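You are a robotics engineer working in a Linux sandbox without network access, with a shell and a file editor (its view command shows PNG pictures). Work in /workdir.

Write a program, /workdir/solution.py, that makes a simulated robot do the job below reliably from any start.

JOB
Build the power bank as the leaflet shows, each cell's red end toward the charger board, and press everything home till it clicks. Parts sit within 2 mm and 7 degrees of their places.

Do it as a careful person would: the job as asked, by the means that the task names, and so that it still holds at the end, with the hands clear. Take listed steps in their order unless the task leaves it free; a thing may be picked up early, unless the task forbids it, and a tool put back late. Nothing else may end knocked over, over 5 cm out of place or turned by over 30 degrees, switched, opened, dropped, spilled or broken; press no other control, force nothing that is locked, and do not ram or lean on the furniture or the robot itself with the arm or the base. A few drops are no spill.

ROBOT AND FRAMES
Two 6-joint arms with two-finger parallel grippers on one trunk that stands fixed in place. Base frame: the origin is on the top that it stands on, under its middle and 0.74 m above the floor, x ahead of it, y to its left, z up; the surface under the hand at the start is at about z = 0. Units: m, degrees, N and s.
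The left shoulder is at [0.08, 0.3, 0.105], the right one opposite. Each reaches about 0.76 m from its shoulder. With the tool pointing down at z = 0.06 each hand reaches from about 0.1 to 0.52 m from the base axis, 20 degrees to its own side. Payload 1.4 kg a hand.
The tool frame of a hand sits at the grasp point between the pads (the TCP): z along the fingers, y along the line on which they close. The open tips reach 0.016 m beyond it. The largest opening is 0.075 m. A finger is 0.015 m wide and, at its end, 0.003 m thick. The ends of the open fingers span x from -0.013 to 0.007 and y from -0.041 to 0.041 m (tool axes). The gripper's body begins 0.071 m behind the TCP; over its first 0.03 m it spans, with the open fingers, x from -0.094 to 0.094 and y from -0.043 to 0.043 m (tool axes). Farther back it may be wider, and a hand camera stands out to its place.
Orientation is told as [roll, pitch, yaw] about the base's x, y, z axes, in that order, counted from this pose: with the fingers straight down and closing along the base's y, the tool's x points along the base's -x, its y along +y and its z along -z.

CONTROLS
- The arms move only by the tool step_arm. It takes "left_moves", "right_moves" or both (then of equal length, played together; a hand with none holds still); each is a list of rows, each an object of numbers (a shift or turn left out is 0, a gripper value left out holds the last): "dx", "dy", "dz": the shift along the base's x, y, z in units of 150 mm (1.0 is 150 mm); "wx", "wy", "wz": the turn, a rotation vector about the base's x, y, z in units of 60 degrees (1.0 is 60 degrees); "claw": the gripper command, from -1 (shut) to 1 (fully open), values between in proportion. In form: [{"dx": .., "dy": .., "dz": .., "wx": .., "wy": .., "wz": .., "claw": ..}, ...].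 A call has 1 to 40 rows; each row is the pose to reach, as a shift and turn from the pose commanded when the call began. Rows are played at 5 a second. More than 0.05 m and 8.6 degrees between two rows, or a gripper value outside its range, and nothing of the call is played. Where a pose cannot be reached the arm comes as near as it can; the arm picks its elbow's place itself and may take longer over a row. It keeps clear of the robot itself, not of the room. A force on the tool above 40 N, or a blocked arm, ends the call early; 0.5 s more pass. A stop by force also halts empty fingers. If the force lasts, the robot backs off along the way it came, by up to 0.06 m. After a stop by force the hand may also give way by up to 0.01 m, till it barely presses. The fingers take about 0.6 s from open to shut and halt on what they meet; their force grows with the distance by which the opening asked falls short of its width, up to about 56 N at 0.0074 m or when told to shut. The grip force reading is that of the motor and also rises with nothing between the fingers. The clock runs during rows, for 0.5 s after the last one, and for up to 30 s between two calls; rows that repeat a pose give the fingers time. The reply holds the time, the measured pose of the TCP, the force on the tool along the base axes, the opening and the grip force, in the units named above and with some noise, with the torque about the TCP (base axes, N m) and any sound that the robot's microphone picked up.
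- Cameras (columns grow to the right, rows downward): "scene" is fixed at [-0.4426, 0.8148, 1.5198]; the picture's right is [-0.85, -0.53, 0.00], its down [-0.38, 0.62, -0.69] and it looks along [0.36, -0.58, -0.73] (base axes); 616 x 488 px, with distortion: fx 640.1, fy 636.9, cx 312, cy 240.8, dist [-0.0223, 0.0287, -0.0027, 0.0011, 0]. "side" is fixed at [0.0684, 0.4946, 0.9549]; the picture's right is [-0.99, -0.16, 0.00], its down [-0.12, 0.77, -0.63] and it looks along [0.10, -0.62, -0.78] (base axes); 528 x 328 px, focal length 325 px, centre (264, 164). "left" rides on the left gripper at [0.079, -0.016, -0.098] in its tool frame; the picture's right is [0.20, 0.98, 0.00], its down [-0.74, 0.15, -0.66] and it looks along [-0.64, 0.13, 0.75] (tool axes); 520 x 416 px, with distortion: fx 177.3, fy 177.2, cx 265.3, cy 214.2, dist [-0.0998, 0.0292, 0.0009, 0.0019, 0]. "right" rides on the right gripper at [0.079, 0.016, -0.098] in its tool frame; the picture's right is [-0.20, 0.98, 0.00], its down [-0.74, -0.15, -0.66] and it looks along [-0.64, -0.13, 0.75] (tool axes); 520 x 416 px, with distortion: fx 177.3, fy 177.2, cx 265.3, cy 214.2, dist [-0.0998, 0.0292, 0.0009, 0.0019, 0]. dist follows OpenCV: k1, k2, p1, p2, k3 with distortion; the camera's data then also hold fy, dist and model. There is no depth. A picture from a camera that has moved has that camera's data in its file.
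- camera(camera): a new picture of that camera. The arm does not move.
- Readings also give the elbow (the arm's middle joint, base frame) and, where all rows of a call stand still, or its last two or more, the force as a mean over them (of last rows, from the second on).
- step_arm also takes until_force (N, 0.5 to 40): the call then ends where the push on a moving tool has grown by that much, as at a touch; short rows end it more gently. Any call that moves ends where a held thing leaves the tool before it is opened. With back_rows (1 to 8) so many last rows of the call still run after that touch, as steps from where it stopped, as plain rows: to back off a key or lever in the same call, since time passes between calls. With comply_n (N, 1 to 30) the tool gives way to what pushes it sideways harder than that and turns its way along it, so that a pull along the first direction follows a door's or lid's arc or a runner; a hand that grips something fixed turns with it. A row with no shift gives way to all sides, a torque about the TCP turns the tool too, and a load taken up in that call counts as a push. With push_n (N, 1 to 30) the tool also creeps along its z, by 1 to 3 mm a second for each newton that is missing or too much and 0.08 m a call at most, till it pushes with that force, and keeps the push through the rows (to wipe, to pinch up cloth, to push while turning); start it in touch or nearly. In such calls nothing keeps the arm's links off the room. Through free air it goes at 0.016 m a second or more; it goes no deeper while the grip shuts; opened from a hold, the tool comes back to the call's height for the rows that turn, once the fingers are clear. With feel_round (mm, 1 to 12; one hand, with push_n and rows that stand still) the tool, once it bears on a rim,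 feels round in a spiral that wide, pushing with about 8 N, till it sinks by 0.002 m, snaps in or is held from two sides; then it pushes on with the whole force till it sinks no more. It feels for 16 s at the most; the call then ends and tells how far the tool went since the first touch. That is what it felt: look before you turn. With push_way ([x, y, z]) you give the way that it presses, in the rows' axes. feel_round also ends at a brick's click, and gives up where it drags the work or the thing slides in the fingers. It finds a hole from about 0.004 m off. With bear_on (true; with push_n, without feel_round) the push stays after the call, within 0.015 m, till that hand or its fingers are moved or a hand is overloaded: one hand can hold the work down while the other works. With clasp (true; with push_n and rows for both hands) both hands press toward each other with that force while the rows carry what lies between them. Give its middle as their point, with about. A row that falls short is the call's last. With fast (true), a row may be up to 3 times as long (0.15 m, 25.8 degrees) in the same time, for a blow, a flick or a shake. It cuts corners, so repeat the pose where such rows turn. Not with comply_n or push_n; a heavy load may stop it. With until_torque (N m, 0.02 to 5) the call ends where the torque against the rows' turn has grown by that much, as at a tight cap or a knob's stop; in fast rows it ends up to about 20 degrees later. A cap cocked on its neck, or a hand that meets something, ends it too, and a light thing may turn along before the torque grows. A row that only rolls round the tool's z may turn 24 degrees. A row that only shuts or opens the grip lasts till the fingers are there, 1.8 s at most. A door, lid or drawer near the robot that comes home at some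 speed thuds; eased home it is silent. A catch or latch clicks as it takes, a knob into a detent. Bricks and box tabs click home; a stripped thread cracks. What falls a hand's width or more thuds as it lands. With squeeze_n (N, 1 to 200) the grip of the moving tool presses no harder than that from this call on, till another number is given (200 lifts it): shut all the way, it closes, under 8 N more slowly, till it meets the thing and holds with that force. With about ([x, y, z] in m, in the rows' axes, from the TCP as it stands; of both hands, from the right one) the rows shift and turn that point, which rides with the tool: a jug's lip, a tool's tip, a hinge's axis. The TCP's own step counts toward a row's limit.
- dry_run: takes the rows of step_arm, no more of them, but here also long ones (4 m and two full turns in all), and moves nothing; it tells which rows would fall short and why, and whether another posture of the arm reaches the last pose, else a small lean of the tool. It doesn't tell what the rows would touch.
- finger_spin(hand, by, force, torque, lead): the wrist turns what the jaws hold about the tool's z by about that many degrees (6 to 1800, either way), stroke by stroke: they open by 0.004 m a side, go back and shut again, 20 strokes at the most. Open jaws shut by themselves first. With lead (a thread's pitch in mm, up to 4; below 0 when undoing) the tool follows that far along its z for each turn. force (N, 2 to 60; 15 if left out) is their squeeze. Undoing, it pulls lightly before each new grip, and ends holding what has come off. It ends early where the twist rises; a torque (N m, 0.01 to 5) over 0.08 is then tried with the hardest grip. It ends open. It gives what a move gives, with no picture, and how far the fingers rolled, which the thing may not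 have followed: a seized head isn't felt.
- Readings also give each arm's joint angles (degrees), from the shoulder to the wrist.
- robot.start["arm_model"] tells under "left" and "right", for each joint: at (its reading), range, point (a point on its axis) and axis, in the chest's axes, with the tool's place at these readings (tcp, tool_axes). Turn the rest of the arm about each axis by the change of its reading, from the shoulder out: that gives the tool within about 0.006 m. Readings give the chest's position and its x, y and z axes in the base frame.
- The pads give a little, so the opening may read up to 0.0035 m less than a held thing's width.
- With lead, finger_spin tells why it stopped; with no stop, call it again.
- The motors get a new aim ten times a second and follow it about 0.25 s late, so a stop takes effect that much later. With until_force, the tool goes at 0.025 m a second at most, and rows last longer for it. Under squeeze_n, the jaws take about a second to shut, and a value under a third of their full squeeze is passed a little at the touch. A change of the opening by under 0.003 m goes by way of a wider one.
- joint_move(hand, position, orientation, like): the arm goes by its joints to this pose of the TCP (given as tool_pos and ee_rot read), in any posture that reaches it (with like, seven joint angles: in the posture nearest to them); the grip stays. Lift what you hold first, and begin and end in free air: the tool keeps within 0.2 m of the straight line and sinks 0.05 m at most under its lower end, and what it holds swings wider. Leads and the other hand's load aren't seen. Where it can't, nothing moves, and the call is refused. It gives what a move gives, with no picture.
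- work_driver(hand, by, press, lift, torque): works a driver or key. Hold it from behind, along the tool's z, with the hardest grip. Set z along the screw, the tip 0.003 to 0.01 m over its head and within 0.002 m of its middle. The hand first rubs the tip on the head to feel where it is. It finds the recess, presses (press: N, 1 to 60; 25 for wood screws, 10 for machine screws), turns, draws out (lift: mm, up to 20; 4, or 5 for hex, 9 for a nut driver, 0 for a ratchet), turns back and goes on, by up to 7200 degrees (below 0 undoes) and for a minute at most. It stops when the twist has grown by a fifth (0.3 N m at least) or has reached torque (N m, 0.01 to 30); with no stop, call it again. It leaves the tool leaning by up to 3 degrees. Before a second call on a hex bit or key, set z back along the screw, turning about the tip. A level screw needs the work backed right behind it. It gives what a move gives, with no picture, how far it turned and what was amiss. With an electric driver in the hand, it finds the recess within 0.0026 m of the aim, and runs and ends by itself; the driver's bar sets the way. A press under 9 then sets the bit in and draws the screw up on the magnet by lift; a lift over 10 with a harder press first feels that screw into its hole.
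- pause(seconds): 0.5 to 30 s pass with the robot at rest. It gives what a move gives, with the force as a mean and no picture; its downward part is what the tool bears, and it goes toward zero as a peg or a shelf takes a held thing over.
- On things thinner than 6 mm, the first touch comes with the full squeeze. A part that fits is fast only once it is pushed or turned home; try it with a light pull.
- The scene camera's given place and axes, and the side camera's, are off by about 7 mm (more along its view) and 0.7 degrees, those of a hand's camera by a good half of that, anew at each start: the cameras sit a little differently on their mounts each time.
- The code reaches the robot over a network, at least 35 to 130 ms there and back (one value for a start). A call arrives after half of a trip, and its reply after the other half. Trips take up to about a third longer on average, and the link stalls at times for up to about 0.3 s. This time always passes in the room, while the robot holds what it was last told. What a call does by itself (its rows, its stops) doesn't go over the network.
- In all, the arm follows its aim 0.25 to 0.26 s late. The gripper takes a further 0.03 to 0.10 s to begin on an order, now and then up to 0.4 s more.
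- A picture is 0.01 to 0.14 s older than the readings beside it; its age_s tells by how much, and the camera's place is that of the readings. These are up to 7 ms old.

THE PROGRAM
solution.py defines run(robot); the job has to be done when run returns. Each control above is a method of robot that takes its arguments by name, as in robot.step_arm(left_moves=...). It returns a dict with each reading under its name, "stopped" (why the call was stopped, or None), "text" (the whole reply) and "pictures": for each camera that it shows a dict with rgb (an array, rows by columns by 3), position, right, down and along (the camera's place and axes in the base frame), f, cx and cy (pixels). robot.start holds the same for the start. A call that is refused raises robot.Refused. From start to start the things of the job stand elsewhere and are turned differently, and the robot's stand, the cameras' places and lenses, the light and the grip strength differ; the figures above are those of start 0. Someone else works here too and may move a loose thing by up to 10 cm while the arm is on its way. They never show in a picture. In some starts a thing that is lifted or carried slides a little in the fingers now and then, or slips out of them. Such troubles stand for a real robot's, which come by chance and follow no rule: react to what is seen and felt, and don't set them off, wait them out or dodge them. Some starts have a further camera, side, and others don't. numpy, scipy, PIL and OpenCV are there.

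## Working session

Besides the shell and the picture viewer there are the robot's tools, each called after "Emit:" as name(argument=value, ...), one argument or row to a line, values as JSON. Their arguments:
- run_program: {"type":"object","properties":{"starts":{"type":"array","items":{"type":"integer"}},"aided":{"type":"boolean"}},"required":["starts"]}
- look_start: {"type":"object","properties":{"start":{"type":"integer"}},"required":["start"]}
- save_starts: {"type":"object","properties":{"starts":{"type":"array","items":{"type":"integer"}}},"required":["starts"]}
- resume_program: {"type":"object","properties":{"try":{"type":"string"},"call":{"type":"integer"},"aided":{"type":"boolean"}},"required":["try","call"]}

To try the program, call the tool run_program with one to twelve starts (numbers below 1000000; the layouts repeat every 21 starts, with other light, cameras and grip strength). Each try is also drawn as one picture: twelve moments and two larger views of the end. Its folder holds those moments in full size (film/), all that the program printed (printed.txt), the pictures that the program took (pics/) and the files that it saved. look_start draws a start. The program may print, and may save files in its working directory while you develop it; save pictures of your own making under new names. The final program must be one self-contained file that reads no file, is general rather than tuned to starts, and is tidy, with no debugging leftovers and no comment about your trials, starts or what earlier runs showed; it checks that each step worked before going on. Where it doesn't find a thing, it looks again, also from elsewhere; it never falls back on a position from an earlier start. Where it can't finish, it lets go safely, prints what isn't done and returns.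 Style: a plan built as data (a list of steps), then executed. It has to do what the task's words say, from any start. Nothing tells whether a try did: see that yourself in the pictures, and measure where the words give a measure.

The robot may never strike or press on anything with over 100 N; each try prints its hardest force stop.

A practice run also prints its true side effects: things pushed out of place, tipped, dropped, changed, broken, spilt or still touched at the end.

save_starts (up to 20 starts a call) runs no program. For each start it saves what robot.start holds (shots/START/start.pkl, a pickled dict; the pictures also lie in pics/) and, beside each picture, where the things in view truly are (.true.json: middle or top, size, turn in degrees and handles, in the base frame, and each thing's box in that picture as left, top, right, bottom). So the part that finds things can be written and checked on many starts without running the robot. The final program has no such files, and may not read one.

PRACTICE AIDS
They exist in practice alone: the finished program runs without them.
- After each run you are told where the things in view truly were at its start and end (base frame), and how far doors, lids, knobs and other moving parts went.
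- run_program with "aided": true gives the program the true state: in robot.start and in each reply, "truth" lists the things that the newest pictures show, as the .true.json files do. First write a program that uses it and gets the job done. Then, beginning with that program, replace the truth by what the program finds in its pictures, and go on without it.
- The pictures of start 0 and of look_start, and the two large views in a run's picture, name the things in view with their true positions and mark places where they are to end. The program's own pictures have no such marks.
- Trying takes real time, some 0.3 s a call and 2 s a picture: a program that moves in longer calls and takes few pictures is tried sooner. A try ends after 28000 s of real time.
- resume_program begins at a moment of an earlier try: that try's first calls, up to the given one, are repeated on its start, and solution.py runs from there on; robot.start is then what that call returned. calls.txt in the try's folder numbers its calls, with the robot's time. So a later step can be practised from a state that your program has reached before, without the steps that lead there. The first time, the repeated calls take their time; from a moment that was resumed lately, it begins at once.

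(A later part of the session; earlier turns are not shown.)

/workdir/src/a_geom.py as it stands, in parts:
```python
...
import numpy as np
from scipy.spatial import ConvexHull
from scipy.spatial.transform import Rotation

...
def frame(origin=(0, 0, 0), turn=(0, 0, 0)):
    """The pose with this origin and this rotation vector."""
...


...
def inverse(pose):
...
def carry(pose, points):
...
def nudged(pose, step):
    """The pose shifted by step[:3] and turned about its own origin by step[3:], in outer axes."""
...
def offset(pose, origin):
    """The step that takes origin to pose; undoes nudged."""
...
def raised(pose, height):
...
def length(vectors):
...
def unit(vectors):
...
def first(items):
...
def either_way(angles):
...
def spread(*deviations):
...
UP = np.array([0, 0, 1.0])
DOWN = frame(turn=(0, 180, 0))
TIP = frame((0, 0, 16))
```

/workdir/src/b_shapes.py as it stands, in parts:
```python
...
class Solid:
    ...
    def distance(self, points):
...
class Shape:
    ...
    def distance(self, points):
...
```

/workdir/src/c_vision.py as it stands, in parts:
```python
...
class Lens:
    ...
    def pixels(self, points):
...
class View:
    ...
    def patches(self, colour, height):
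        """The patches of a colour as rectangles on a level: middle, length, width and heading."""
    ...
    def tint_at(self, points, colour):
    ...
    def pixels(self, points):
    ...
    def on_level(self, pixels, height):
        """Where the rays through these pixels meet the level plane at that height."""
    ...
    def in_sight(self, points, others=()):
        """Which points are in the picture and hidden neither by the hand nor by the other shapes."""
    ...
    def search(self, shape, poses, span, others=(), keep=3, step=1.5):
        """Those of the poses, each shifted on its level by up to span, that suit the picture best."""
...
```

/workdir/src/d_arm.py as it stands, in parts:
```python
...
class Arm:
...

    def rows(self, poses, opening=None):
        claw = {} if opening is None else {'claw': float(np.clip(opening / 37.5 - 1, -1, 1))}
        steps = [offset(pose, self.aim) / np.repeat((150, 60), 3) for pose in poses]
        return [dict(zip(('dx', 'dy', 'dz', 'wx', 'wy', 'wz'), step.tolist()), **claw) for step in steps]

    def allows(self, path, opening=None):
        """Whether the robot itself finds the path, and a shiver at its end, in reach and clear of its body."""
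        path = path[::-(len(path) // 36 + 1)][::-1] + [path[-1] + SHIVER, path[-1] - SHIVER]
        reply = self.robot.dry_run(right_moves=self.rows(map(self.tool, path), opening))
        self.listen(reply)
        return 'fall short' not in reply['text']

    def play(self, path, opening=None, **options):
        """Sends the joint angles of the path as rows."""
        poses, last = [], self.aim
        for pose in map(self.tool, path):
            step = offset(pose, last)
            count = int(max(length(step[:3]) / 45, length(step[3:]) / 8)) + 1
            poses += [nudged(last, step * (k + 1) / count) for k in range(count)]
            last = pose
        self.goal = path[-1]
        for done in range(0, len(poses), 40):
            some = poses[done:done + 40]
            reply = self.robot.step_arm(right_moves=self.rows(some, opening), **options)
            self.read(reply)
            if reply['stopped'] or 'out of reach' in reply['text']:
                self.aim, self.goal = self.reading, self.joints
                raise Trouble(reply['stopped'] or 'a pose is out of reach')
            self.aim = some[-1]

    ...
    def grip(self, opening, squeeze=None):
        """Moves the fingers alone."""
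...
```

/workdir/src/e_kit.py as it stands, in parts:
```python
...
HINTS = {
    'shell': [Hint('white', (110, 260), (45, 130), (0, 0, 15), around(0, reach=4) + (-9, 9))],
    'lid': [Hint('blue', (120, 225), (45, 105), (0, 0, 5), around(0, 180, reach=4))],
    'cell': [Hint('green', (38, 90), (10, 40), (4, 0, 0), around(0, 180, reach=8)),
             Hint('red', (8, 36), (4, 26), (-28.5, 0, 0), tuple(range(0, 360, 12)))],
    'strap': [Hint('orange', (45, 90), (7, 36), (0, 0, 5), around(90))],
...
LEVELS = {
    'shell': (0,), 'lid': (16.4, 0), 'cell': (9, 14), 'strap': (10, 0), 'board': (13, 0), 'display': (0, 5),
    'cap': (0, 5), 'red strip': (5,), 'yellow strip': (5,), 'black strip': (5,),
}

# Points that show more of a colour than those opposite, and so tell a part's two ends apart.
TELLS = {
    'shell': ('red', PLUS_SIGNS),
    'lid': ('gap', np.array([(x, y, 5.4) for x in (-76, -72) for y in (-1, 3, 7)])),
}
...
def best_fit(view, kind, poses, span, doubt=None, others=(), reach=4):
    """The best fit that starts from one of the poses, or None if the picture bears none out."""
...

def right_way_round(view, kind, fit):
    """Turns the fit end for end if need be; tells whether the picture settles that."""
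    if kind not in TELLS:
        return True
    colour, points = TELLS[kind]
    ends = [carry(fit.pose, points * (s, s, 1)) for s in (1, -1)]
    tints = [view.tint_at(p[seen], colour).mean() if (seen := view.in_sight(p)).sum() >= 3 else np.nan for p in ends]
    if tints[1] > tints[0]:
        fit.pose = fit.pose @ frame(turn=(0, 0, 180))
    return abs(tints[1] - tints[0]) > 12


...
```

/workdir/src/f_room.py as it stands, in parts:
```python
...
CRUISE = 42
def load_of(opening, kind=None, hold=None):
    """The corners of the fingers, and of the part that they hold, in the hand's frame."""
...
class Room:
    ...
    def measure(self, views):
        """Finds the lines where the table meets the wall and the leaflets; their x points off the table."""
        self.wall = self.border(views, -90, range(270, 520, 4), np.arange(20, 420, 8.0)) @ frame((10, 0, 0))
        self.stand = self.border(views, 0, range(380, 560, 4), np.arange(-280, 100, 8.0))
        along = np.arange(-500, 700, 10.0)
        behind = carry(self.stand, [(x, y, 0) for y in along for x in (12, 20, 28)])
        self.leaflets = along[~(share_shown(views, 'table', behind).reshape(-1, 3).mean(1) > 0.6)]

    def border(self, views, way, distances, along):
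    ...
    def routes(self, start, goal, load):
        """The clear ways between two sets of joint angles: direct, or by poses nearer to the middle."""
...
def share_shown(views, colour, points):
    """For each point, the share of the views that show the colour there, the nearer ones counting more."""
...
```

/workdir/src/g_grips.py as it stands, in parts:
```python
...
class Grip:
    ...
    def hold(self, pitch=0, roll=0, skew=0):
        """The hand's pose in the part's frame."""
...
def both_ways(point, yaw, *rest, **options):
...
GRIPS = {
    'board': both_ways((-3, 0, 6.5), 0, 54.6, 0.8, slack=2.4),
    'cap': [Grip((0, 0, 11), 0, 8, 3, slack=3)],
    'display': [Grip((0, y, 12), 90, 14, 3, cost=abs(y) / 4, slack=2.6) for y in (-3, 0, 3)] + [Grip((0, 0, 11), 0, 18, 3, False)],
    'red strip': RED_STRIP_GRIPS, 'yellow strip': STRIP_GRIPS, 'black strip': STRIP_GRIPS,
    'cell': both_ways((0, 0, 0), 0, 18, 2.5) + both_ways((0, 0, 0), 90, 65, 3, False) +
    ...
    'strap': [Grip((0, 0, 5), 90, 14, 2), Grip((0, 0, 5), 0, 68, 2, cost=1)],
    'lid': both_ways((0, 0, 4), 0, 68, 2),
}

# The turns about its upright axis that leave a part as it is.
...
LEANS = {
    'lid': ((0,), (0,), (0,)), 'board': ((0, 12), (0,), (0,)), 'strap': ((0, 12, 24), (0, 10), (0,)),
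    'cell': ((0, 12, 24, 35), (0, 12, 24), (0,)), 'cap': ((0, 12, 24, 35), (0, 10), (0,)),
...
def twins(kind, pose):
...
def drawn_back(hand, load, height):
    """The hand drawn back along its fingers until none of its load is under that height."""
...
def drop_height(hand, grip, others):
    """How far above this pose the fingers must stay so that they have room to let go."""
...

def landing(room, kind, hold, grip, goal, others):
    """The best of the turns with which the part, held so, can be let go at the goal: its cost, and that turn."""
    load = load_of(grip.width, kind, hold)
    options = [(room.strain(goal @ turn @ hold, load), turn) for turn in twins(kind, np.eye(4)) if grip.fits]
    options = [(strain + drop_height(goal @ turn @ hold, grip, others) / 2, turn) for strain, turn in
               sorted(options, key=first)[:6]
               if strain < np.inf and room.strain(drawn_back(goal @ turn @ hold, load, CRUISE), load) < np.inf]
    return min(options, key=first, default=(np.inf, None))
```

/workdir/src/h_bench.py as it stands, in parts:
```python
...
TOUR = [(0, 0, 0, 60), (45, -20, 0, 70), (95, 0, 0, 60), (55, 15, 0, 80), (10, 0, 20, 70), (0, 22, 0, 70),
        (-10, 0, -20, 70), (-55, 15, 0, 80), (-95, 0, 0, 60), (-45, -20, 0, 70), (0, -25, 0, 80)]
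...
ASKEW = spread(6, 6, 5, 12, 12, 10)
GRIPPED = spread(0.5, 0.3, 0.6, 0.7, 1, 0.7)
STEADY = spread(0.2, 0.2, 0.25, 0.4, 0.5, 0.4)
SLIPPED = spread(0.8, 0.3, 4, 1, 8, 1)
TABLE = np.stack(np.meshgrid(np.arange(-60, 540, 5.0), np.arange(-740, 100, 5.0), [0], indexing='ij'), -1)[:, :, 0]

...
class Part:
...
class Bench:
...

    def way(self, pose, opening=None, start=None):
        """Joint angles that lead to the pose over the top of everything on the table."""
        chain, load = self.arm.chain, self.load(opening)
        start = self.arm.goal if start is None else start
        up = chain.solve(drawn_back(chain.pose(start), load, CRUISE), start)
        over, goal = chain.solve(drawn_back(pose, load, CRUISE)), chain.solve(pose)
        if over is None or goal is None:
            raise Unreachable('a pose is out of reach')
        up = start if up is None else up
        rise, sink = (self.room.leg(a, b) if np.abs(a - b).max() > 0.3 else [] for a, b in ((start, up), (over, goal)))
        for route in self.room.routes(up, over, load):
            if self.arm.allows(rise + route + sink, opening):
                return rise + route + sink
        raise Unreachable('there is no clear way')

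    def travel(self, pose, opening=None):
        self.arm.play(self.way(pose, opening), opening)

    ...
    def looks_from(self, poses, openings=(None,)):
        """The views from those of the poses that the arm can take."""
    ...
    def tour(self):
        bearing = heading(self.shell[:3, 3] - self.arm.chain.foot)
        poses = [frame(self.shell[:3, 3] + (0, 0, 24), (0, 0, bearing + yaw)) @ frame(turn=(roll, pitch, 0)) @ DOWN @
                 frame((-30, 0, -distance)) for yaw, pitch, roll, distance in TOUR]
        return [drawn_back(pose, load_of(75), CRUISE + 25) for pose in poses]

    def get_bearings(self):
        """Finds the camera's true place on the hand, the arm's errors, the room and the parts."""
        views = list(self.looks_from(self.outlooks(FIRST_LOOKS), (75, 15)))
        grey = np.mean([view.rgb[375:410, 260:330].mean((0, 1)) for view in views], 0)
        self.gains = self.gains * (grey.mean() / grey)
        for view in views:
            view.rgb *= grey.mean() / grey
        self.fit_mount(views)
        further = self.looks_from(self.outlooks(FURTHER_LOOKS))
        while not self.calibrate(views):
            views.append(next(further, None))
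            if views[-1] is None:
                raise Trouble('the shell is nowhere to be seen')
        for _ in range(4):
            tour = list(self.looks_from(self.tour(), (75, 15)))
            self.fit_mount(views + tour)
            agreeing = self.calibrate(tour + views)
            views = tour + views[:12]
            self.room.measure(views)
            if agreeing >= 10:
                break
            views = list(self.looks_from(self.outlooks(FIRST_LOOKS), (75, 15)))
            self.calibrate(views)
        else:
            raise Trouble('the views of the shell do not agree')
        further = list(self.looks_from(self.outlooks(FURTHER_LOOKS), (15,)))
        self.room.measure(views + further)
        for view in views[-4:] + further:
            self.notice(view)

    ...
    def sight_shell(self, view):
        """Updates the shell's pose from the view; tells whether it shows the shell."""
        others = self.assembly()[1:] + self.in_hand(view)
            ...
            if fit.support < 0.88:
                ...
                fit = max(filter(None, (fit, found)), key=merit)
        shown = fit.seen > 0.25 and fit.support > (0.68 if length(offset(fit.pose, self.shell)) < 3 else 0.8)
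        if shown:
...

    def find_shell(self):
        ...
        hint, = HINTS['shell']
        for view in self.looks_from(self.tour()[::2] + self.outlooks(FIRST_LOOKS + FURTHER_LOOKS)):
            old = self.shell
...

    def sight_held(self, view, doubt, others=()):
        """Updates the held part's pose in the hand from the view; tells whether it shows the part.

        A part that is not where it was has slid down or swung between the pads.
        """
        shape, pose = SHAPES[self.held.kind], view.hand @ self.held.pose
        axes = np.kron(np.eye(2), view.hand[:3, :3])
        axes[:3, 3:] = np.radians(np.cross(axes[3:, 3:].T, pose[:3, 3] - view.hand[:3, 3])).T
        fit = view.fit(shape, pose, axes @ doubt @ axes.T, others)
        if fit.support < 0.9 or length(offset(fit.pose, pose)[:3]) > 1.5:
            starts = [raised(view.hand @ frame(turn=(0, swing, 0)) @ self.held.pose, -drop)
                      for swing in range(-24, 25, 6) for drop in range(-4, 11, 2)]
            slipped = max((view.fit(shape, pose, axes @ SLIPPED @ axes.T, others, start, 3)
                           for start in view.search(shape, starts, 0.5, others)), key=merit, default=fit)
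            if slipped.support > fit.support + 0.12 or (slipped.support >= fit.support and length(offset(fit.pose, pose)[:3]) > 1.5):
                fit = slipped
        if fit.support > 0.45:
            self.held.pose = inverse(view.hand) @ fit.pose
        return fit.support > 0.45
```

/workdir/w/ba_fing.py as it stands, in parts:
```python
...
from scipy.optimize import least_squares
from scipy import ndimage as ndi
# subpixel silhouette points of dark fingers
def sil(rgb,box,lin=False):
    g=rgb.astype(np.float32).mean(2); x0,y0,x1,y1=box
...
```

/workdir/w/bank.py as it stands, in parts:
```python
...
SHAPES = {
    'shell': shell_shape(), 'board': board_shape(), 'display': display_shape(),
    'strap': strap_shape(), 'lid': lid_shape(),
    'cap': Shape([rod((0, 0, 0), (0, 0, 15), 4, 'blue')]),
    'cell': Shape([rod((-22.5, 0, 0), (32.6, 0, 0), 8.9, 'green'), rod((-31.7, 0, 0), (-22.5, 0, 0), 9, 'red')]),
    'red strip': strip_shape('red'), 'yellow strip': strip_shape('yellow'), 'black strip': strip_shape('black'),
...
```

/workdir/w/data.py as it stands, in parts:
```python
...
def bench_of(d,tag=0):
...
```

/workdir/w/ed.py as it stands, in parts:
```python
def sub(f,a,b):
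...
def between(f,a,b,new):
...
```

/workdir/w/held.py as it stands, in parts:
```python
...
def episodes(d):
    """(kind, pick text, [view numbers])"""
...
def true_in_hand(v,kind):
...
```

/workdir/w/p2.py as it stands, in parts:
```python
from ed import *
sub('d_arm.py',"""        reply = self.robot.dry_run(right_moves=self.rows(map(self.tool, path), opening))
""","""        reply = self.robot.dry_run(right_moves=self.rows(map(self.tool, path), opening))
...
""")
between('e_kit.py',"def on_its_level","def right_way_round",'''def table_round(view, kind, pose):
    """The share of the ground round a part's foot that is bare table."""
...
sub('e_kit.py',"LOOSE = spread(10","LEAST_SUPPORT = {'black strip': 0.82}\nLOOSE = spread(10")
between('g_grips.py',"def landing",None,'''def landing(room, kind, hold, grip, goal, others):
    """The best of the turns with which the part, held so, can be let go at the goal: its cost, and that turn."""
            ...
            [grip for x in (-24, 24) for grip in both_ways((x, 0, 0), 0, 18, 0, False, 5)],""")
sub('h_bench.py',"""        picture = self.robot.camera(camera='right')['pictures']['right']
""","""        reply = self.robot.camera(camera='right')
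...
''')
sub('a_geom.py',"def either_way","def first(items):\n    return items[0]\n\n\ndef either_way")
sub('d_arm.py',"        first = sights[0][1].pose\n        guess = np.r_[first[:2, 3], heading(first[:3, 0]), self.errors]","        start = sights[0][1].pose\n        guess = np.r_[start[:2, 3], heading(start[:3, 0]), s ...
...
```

```bash
cd /workdir && cp -r src w/src_035 && python --version && cd w && cat > p50.py <<'E'
from ed import *
# ---- arm
between('d_arm.py',"    def rows(self, poses","    def allows(",'''    def rows(self, poses, opening=None):
        """The poses as rows; their turns run on past 180 degrees."""
        claw = {} if opening is None else {'claw': float(np.clip(opening / 37.5 - 1, -1, 1))}
        steps = [np.zeros(6)] + [offset(pose, self.aim) for pose in poses]
        for last, step in zip(steps, steps[1:]):
            if length(step[3:] - last[3:]) > 180:
                step[3:] -= 360 * unit(step[3:])
        return [dict(zip(('dx', 'dy', 'dz', 'wx', 'wy', 'wz'), (step / np.repeat((150, 60), 3)).tolist()), **claw)
                for step in steps[1:]]

''')
sub('d_arm.py','''        for done in range(0, len(poses), 40):
            some = poses[done:done + 40]
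''','''        while poses:
            count = next((k for k, pose in enumerate(poses[:40]) if length(offset(pose, self.aim)[3:]) > 165), 40)
            some, poses = poses[:count], poses[count:]
''')
# ---- kit
sub('e_kit.py',"""'cap': (0, 5), 'red strip': (5,), 'yellow strip': (5,), 'black strip': (5,),
}
""","""'cap': (0, 5), 'red strip': (5, 0), 'yellow strip': (5, 0), 'black strip': (5, 0),
}
""")
between('e_kit.py',"def right_way_round(",None,'''def tell(view, kind, pose):
    """How much the picture speaks for this pose, and against the one turned end for end."""
    colour, points = TELLS[kind]
    ends = [carry(pose, points * (s, s, 1)) for s in (1, -1)]
    tints = [view.tint_at(p[seen], colour).mean() if (seen := view.in_sight(p)).sum() >= 3 else np.nan for p in ends]
    return tints[0] - tints[1]


def sightings(view, kind, wanted, doubt=None, reach=4, levels=None, tilts=((0, 0, 0),), others=()):
    """Fits of all the parts of a kind that the view shows at places that are wanted."""
    found, levels = [], levels or LEVELS[kind]
    for hint in HINTS[kind]:
        for middle, long, short, angle in view.patches(hint.colour, levels[0] + hint.anchor[2]):
            known = any(SHAPES[kind].distance(carry(inverse(f.pose), middle)) < 5 for f in found)
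            if known or not (hint.long[0] < long < hint.long[1] and hint.short[0] < short < hint.short[1] and wanted(middle)):
                continue
            spots = [view.on_level(view.pixels(middle), level + hint.anchor[2]) for level in levels]
            poses = [frame(spot, (0, 0, angle + turn)) @ frame(turn=tilt) @ frame(-np.array(hint.anchor))
                     for spot in spots for turn in hint.headings for tilt in tilts]
            fit = best_fit(view, kind, poses, 5 + 0.1 * long, doubt, others, reach)
            if fit and kind in TELLS and tell(view, kind, fit.pose) < 0:
                fit = best_fit(view, kind, [fit.pose @ HALF_TURN], 3, doubt, others, reach)
            if fit and (kind not in TELLS or tell(view, kind, fit.pose) > 12):
                found.append(fit)
    return found


''')
sub('a_geom.py',"DOWN = frame(turn=(0, 180, 0))\n","DOWN = frame(turn=(0, 180, 0))\nHALF_TURN = frame(turn=(0, 0, 180))\n")
sub('a_geom.py',"from scipy.spatial import ConvexHull\n","from scipy import ndimage\nfrom scipy.spatial import ConvexHull\n")
# ---- room
sub('f_room.py',"""        self.leaflets = along[~(share_shown(views, 'table', behind).reshape(-1, 3).mean(1) > 0.6)]
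""","""        bare = share_shown(views, 'table', behind).reshape(-1, 3).mean(1) > 0.6
        self.leaflets = along[ndimage.binary_opening(~ndimage.binary_opening(bare, np.ones(3)), np.ones(9))]
""")
# ---- grips
sub('g_grips.py',"""    'lid': both_ways((0, 0, 4), 0, 68, 2),
""","""    'lid': both_ways((0, 0, 4), 0, 68, 2),
    'shell': [grip for x in either_way((0, 20, 40)) for grip in both_ways((x, 0, 16), 0, 68, 2, cost=abs(x) / 15)],
""")
sub('g_grips.py',"""    'lid': ((0,), (0,), (0,)), 'board'""","""    'lid': ((0,), (0,), (0,)), 'shell': ((0, 12), (0,), (0,)), 'board'""")
between('g_grips.py',"def landing(",None,'''def landings(room, kind, hold, grip, stages, others):
    """The turns with which the part, held so, can pass the stages and be let go: each after its cost, the best first."""
    load = load_of(grip.width, kind, hold)
    options = [(room.strain(stages[-1] @ turn @ hold, load), turn) for turn in twins(kind, np.eye(4)) if grip.fits]
    options = [(strain + drop_height(stages[-1] @ turn @ hold, grip, others) / 2, turn)
               for strain, turn in sorted(options, key=first)[:6]
               if strain < np.inf and room.strain(drawn_back(stages[0] @ turn @ hold, load, CRUISE), load) < np.inf]
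    return sorted((option for option in options if option[0] < np.inf), key=first)


''')
# ---- bench
sub('h_bench.py',"""    def travel(self, pose, opening=None):""","""    def can_reach(self, *poses, opening=None):
        try:
            return all(self.way(pose, opening) is not None for pose in poses)
        except Unreachable:
            return False

    def travel(self, pose, opening=None):""")
sub('h_bench.py',"""    def way(self, pose, opening=None, start=None):""","""    def way(self, pose, opening=None):""")
sub('h_bench.py',"""        chain, load = self.arm.chain, self.load(opening)
        start = self.arm.goal if start is None else start
""","""        chain, start, load = self.arm.chain, self.arm.goal, self.load(opening)
""")
sub('h_bench.py',"""        for route in self.room.routes(up, over, load):
            if self.arm.allows(rise + route + sink, opening):
                return rise + route + sink
""","""        for route in self.room.routes(up, over, load):
            if self.arm.allows(rise + route + sink, opening):
                return rise + route + sink
""")
sub('h_bench.py',"""                 frame((-30, 0, -distance)) for yaw, pitch, roll, distance in TOUR]""",
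"""                 frame((ahead, 0, -distance)) for ahead in (-30, -85, 25) for yaw, pitch, roll, distance in TOUR]""")
sub('h_bench.py',"""tour = list(self.looks_from(self.tour(), (75, 15)))""","""tour = list(itertools.islice(self.looks_from(self.tour(), (75, 15)), len(TOUR)))""")
sub('h_bench.py',"""self.looks_from(self.tour()[::2] + self.outlooks""","""self.looks_from(self.tour()[::5] + self.outlooks""")
sub('h_bench.py',"""shown = fit.seen > 0.25 and""","""shown = fit.seen > 0.17 and""")
between('h_bench.py',"    def sight_held(",None,'''    def sight_held(self, view, doubt, others=()):
        """Updates the held part's pose in the hand from the view; tells whether it shows the part.

        The pads keep the part square between them: it can only have slid along them or, if it is long, swung.
        """
        held, shape = self.held, SHAPES[self.held.kind]
        pose = view.hand @ held.pose
        axes = np.kron(np.eye(2), view.hand[:3, :3])
        axes[:3, 3:] = np.radians(np.cross(axes[3:, 3:].T, pose[:3, 3] - view.hand[:3, 3])).T
        fit = view.fit(shape, pose, axes @ doubt @ axes.T, others)
        moved = abs(offset(inverse(view.hand) @ fit.pose, held.pose)[2]) > 1.3
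        if fit.support < 0.85 or moved:
            long = np.ptp(carry(held.pose, shape.corners)[:, 0]) > 40
            starts = [raised(view.hand @ frame(turn=(0, swing, 0)) @ held.pose, -drop)
                      for swing in (range(-24, 25, 6) if long else (0,)) for drop in range(-4, 11, 2)]
            wide = axes @ (SLID + long * SWUNG) @ axes.T
            slipped = max((view.fit(shape, pose, wide, others, start, 3)
                           for start in view.search(shape, starts, 0.5, others)), key=merit, default=fit)
            if slipped.support > fit.support + (-0.01 if moved else 0.12):
                fit = slipped
        if fit.support > 0.45:
            held.pose = nudged(held.pose, offset(inverse(view.hand) @ fit.pose, held.pose) * (1, 0, 1, 0, 1, 0))
        return fit.support > 0.45


''')
sub('h_bench.py',"""GRIPPED = spread(0.5, 0.3, 0.6, 0.7, 1, 0.7)
STEADY = spread(0.2, 0.2, 0.25, 0.4, 0.5, 0.4)
SLIPPED = spread(0.8, 0.3, 4, 1, 8, 1)
""","""SEATED = spread(1, 1, 1.5, 2, 2, 2)
GRIPPED = spread(0.7, 0.6, 0.8, 0.7, 0.7, 0.9)
STEADY = spread(0.2, 0.6, 0.25, 0.7, 0.4, 0.9)
SLID = spread(0.8, 0.6, 4, 0.7, 1, 0.9)
SWUNG = spread(0, 0, 0, 0, 8, 0)
""")
E
python p50.py && cat > t43.py <<'E'
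# replays first peeps with the present sight_held; prints error against the truth
from held import *
R=collections.defaultdict(list)
b,_=bench_of('/workdir/runs/035_start20',0)
for d in sorted(glob.glob('/workdir/runs/03[45]_start*')):
    for kind,pick,ns in episodes(d):
        m=re.match(r'Pick\(P\(([-\d.]+),([-\d.]+),([-\d.]+) h([-\d.]+) t([-\d.]+)\) y(\d+) w(\d+)',pick)
        if float(m.group(5))>1 or not ns: continue
        vs=[pickle.load(open(f'{d}/v{n}.pkl','rb')) for n in ns[:3]]; T=[r[0] for v in vs if (r:=true_in_hand(v,kind)) is not None]
        if not T: continue
        f0=[f for k,f in vs[0].fits if k==kind][0]; est=inverse(vs[0].hand)@f0.pose
        holds=[inverse(t@g.hold()) for g in GRIPS[kind] for t in twins(kind,np.eye(4))]
        nom=min(holds,key=lambda h:length(offset(h,est))); b.held=Part(kind,nom.copy()); T=np.mean(T,0); out=[]
        for v,dbt in zip(vs,(GRIPPED,STEADY,STEADY)):
            v.rgb=v.rgb.astype(np.float32); ok=b.sight_held(v,dbt)
        R[kind].append((d[-11:],np.r_[(carry(nom,SHAPES[kind].middle)-T)[[0,2]],(b.held.middle-T)[[0,2]],offset(b.held.pose,nom)[4]]))
for k in R:
    A=np.array([r for _,r in R[k]]); print(k,len(A),'mean',A.mean(0).round(1),'sd',A.std(0).round(1))
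    for d,r in R[k]:
        if abs(r[2])>1.4 or abs(r[3])>1.8 or abs(r[4])>2.5: print('    ',d,r.round(1))
E
cd .. && sh w/mk.sh && cd w && python t43.py
```

```text
Python 3.13.15
board 11 mean [-0.4  0.3 -0.5 -0.3  0.1] sd [0.9 0.8 0.6 0.6 0.3]
     /034_start5 [-2.2  1.4 -1.8  0.6 -0.3]
cap 6 mean [-0.2 -0.6 -0.2  0.2 -0.3] sd [0.8 0.6 0.6 0.6 0.1]
     035_start14 [-1.2 -1.7 -1.5  1.3 -0.3]
red strip 11 mean [-0.6 -0.9  0.1 -0.7  0.1] sd [1.2 0.8 0.7 0.8 0.2]
     034_start17 [-0.9 -2.2  0.  -2.   0.2]
yellow strip 10 mean [-0.9 -0.4 -0.8 -2.3 -2.3] sd [0.8 1.  1.3 2.5 5.6]
     035_start10 [ -1.2   0.6  -2.9  -6.4 -11.5]
     035_start13 [-0.3 -1.2 -0.3 -4.4  1.4]
     035_start14 [-0.2 -1.1 -0.1 -4.4  0.8]
     /035_start2 [ -1.    1.7  -3.6  -5.8 -15.2]
cell 26 mean [-0.3  0.2 -0.4  0.3  0.2] sd [1.4 1.  0.8 0.9 0.7]
     034_start13 [-3.3  1.6 -2.4  1.7  0.2]
     /034_start3 [ 3.   0.8  0.8 -2.   2.1]
     /034_start5 [-1.7  0.3 -1.4  0.6  0.1]
display 7 mean [-0.2 -1.2  0.2 -0.8 -0.8] sd [0.8 0.5 0.6 0.4 0.2]
strap 6 mean [-0.7  0.2 -0.5  0.1  0.7] sd [1.2 1.  0.8 0.9 0.4]
     /035_start2 [-1.9  1.6 -1.5  1.4  0.1]
     /035_start2 [-2.1  1.1 -1.5  1.   0.3]
lid 3 mean [ 4.  -2.4  4.4 -1.2  0.2] sd [6.4 1.1 6.  0.  0.2]
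     /034_start3 [13.  -2.2 12.9 -1.2 -0.1]
black strip 6 mean [-0.  -1.1 -0.2 -3.2 -2.4] sd [0.5 0.9 0.9 3.  4.2]
     035_start10 [  0.8  -0.5  -1.4  -7.1 -11.1]
     035_start13 [-0.  -2.5  1.4 -2.   0.5]
     035_start14 [-0.8 -2.  -0.2 -7.8 -4.4]
```

```bash
cd /workdir; wc -l src/*.py
```

```text
  119 src/a_geom.py
  250 src/b_shapes.py
  256 src/c_vision.py
  216 src/d_arm.py
  111 src/e_kit.py
  113 src/f_room.py
  123 src/g_grips.py
  309 src/h_bench.py
  317 src/i_work.py
   41 src/j_plan.py
 1855 total
```

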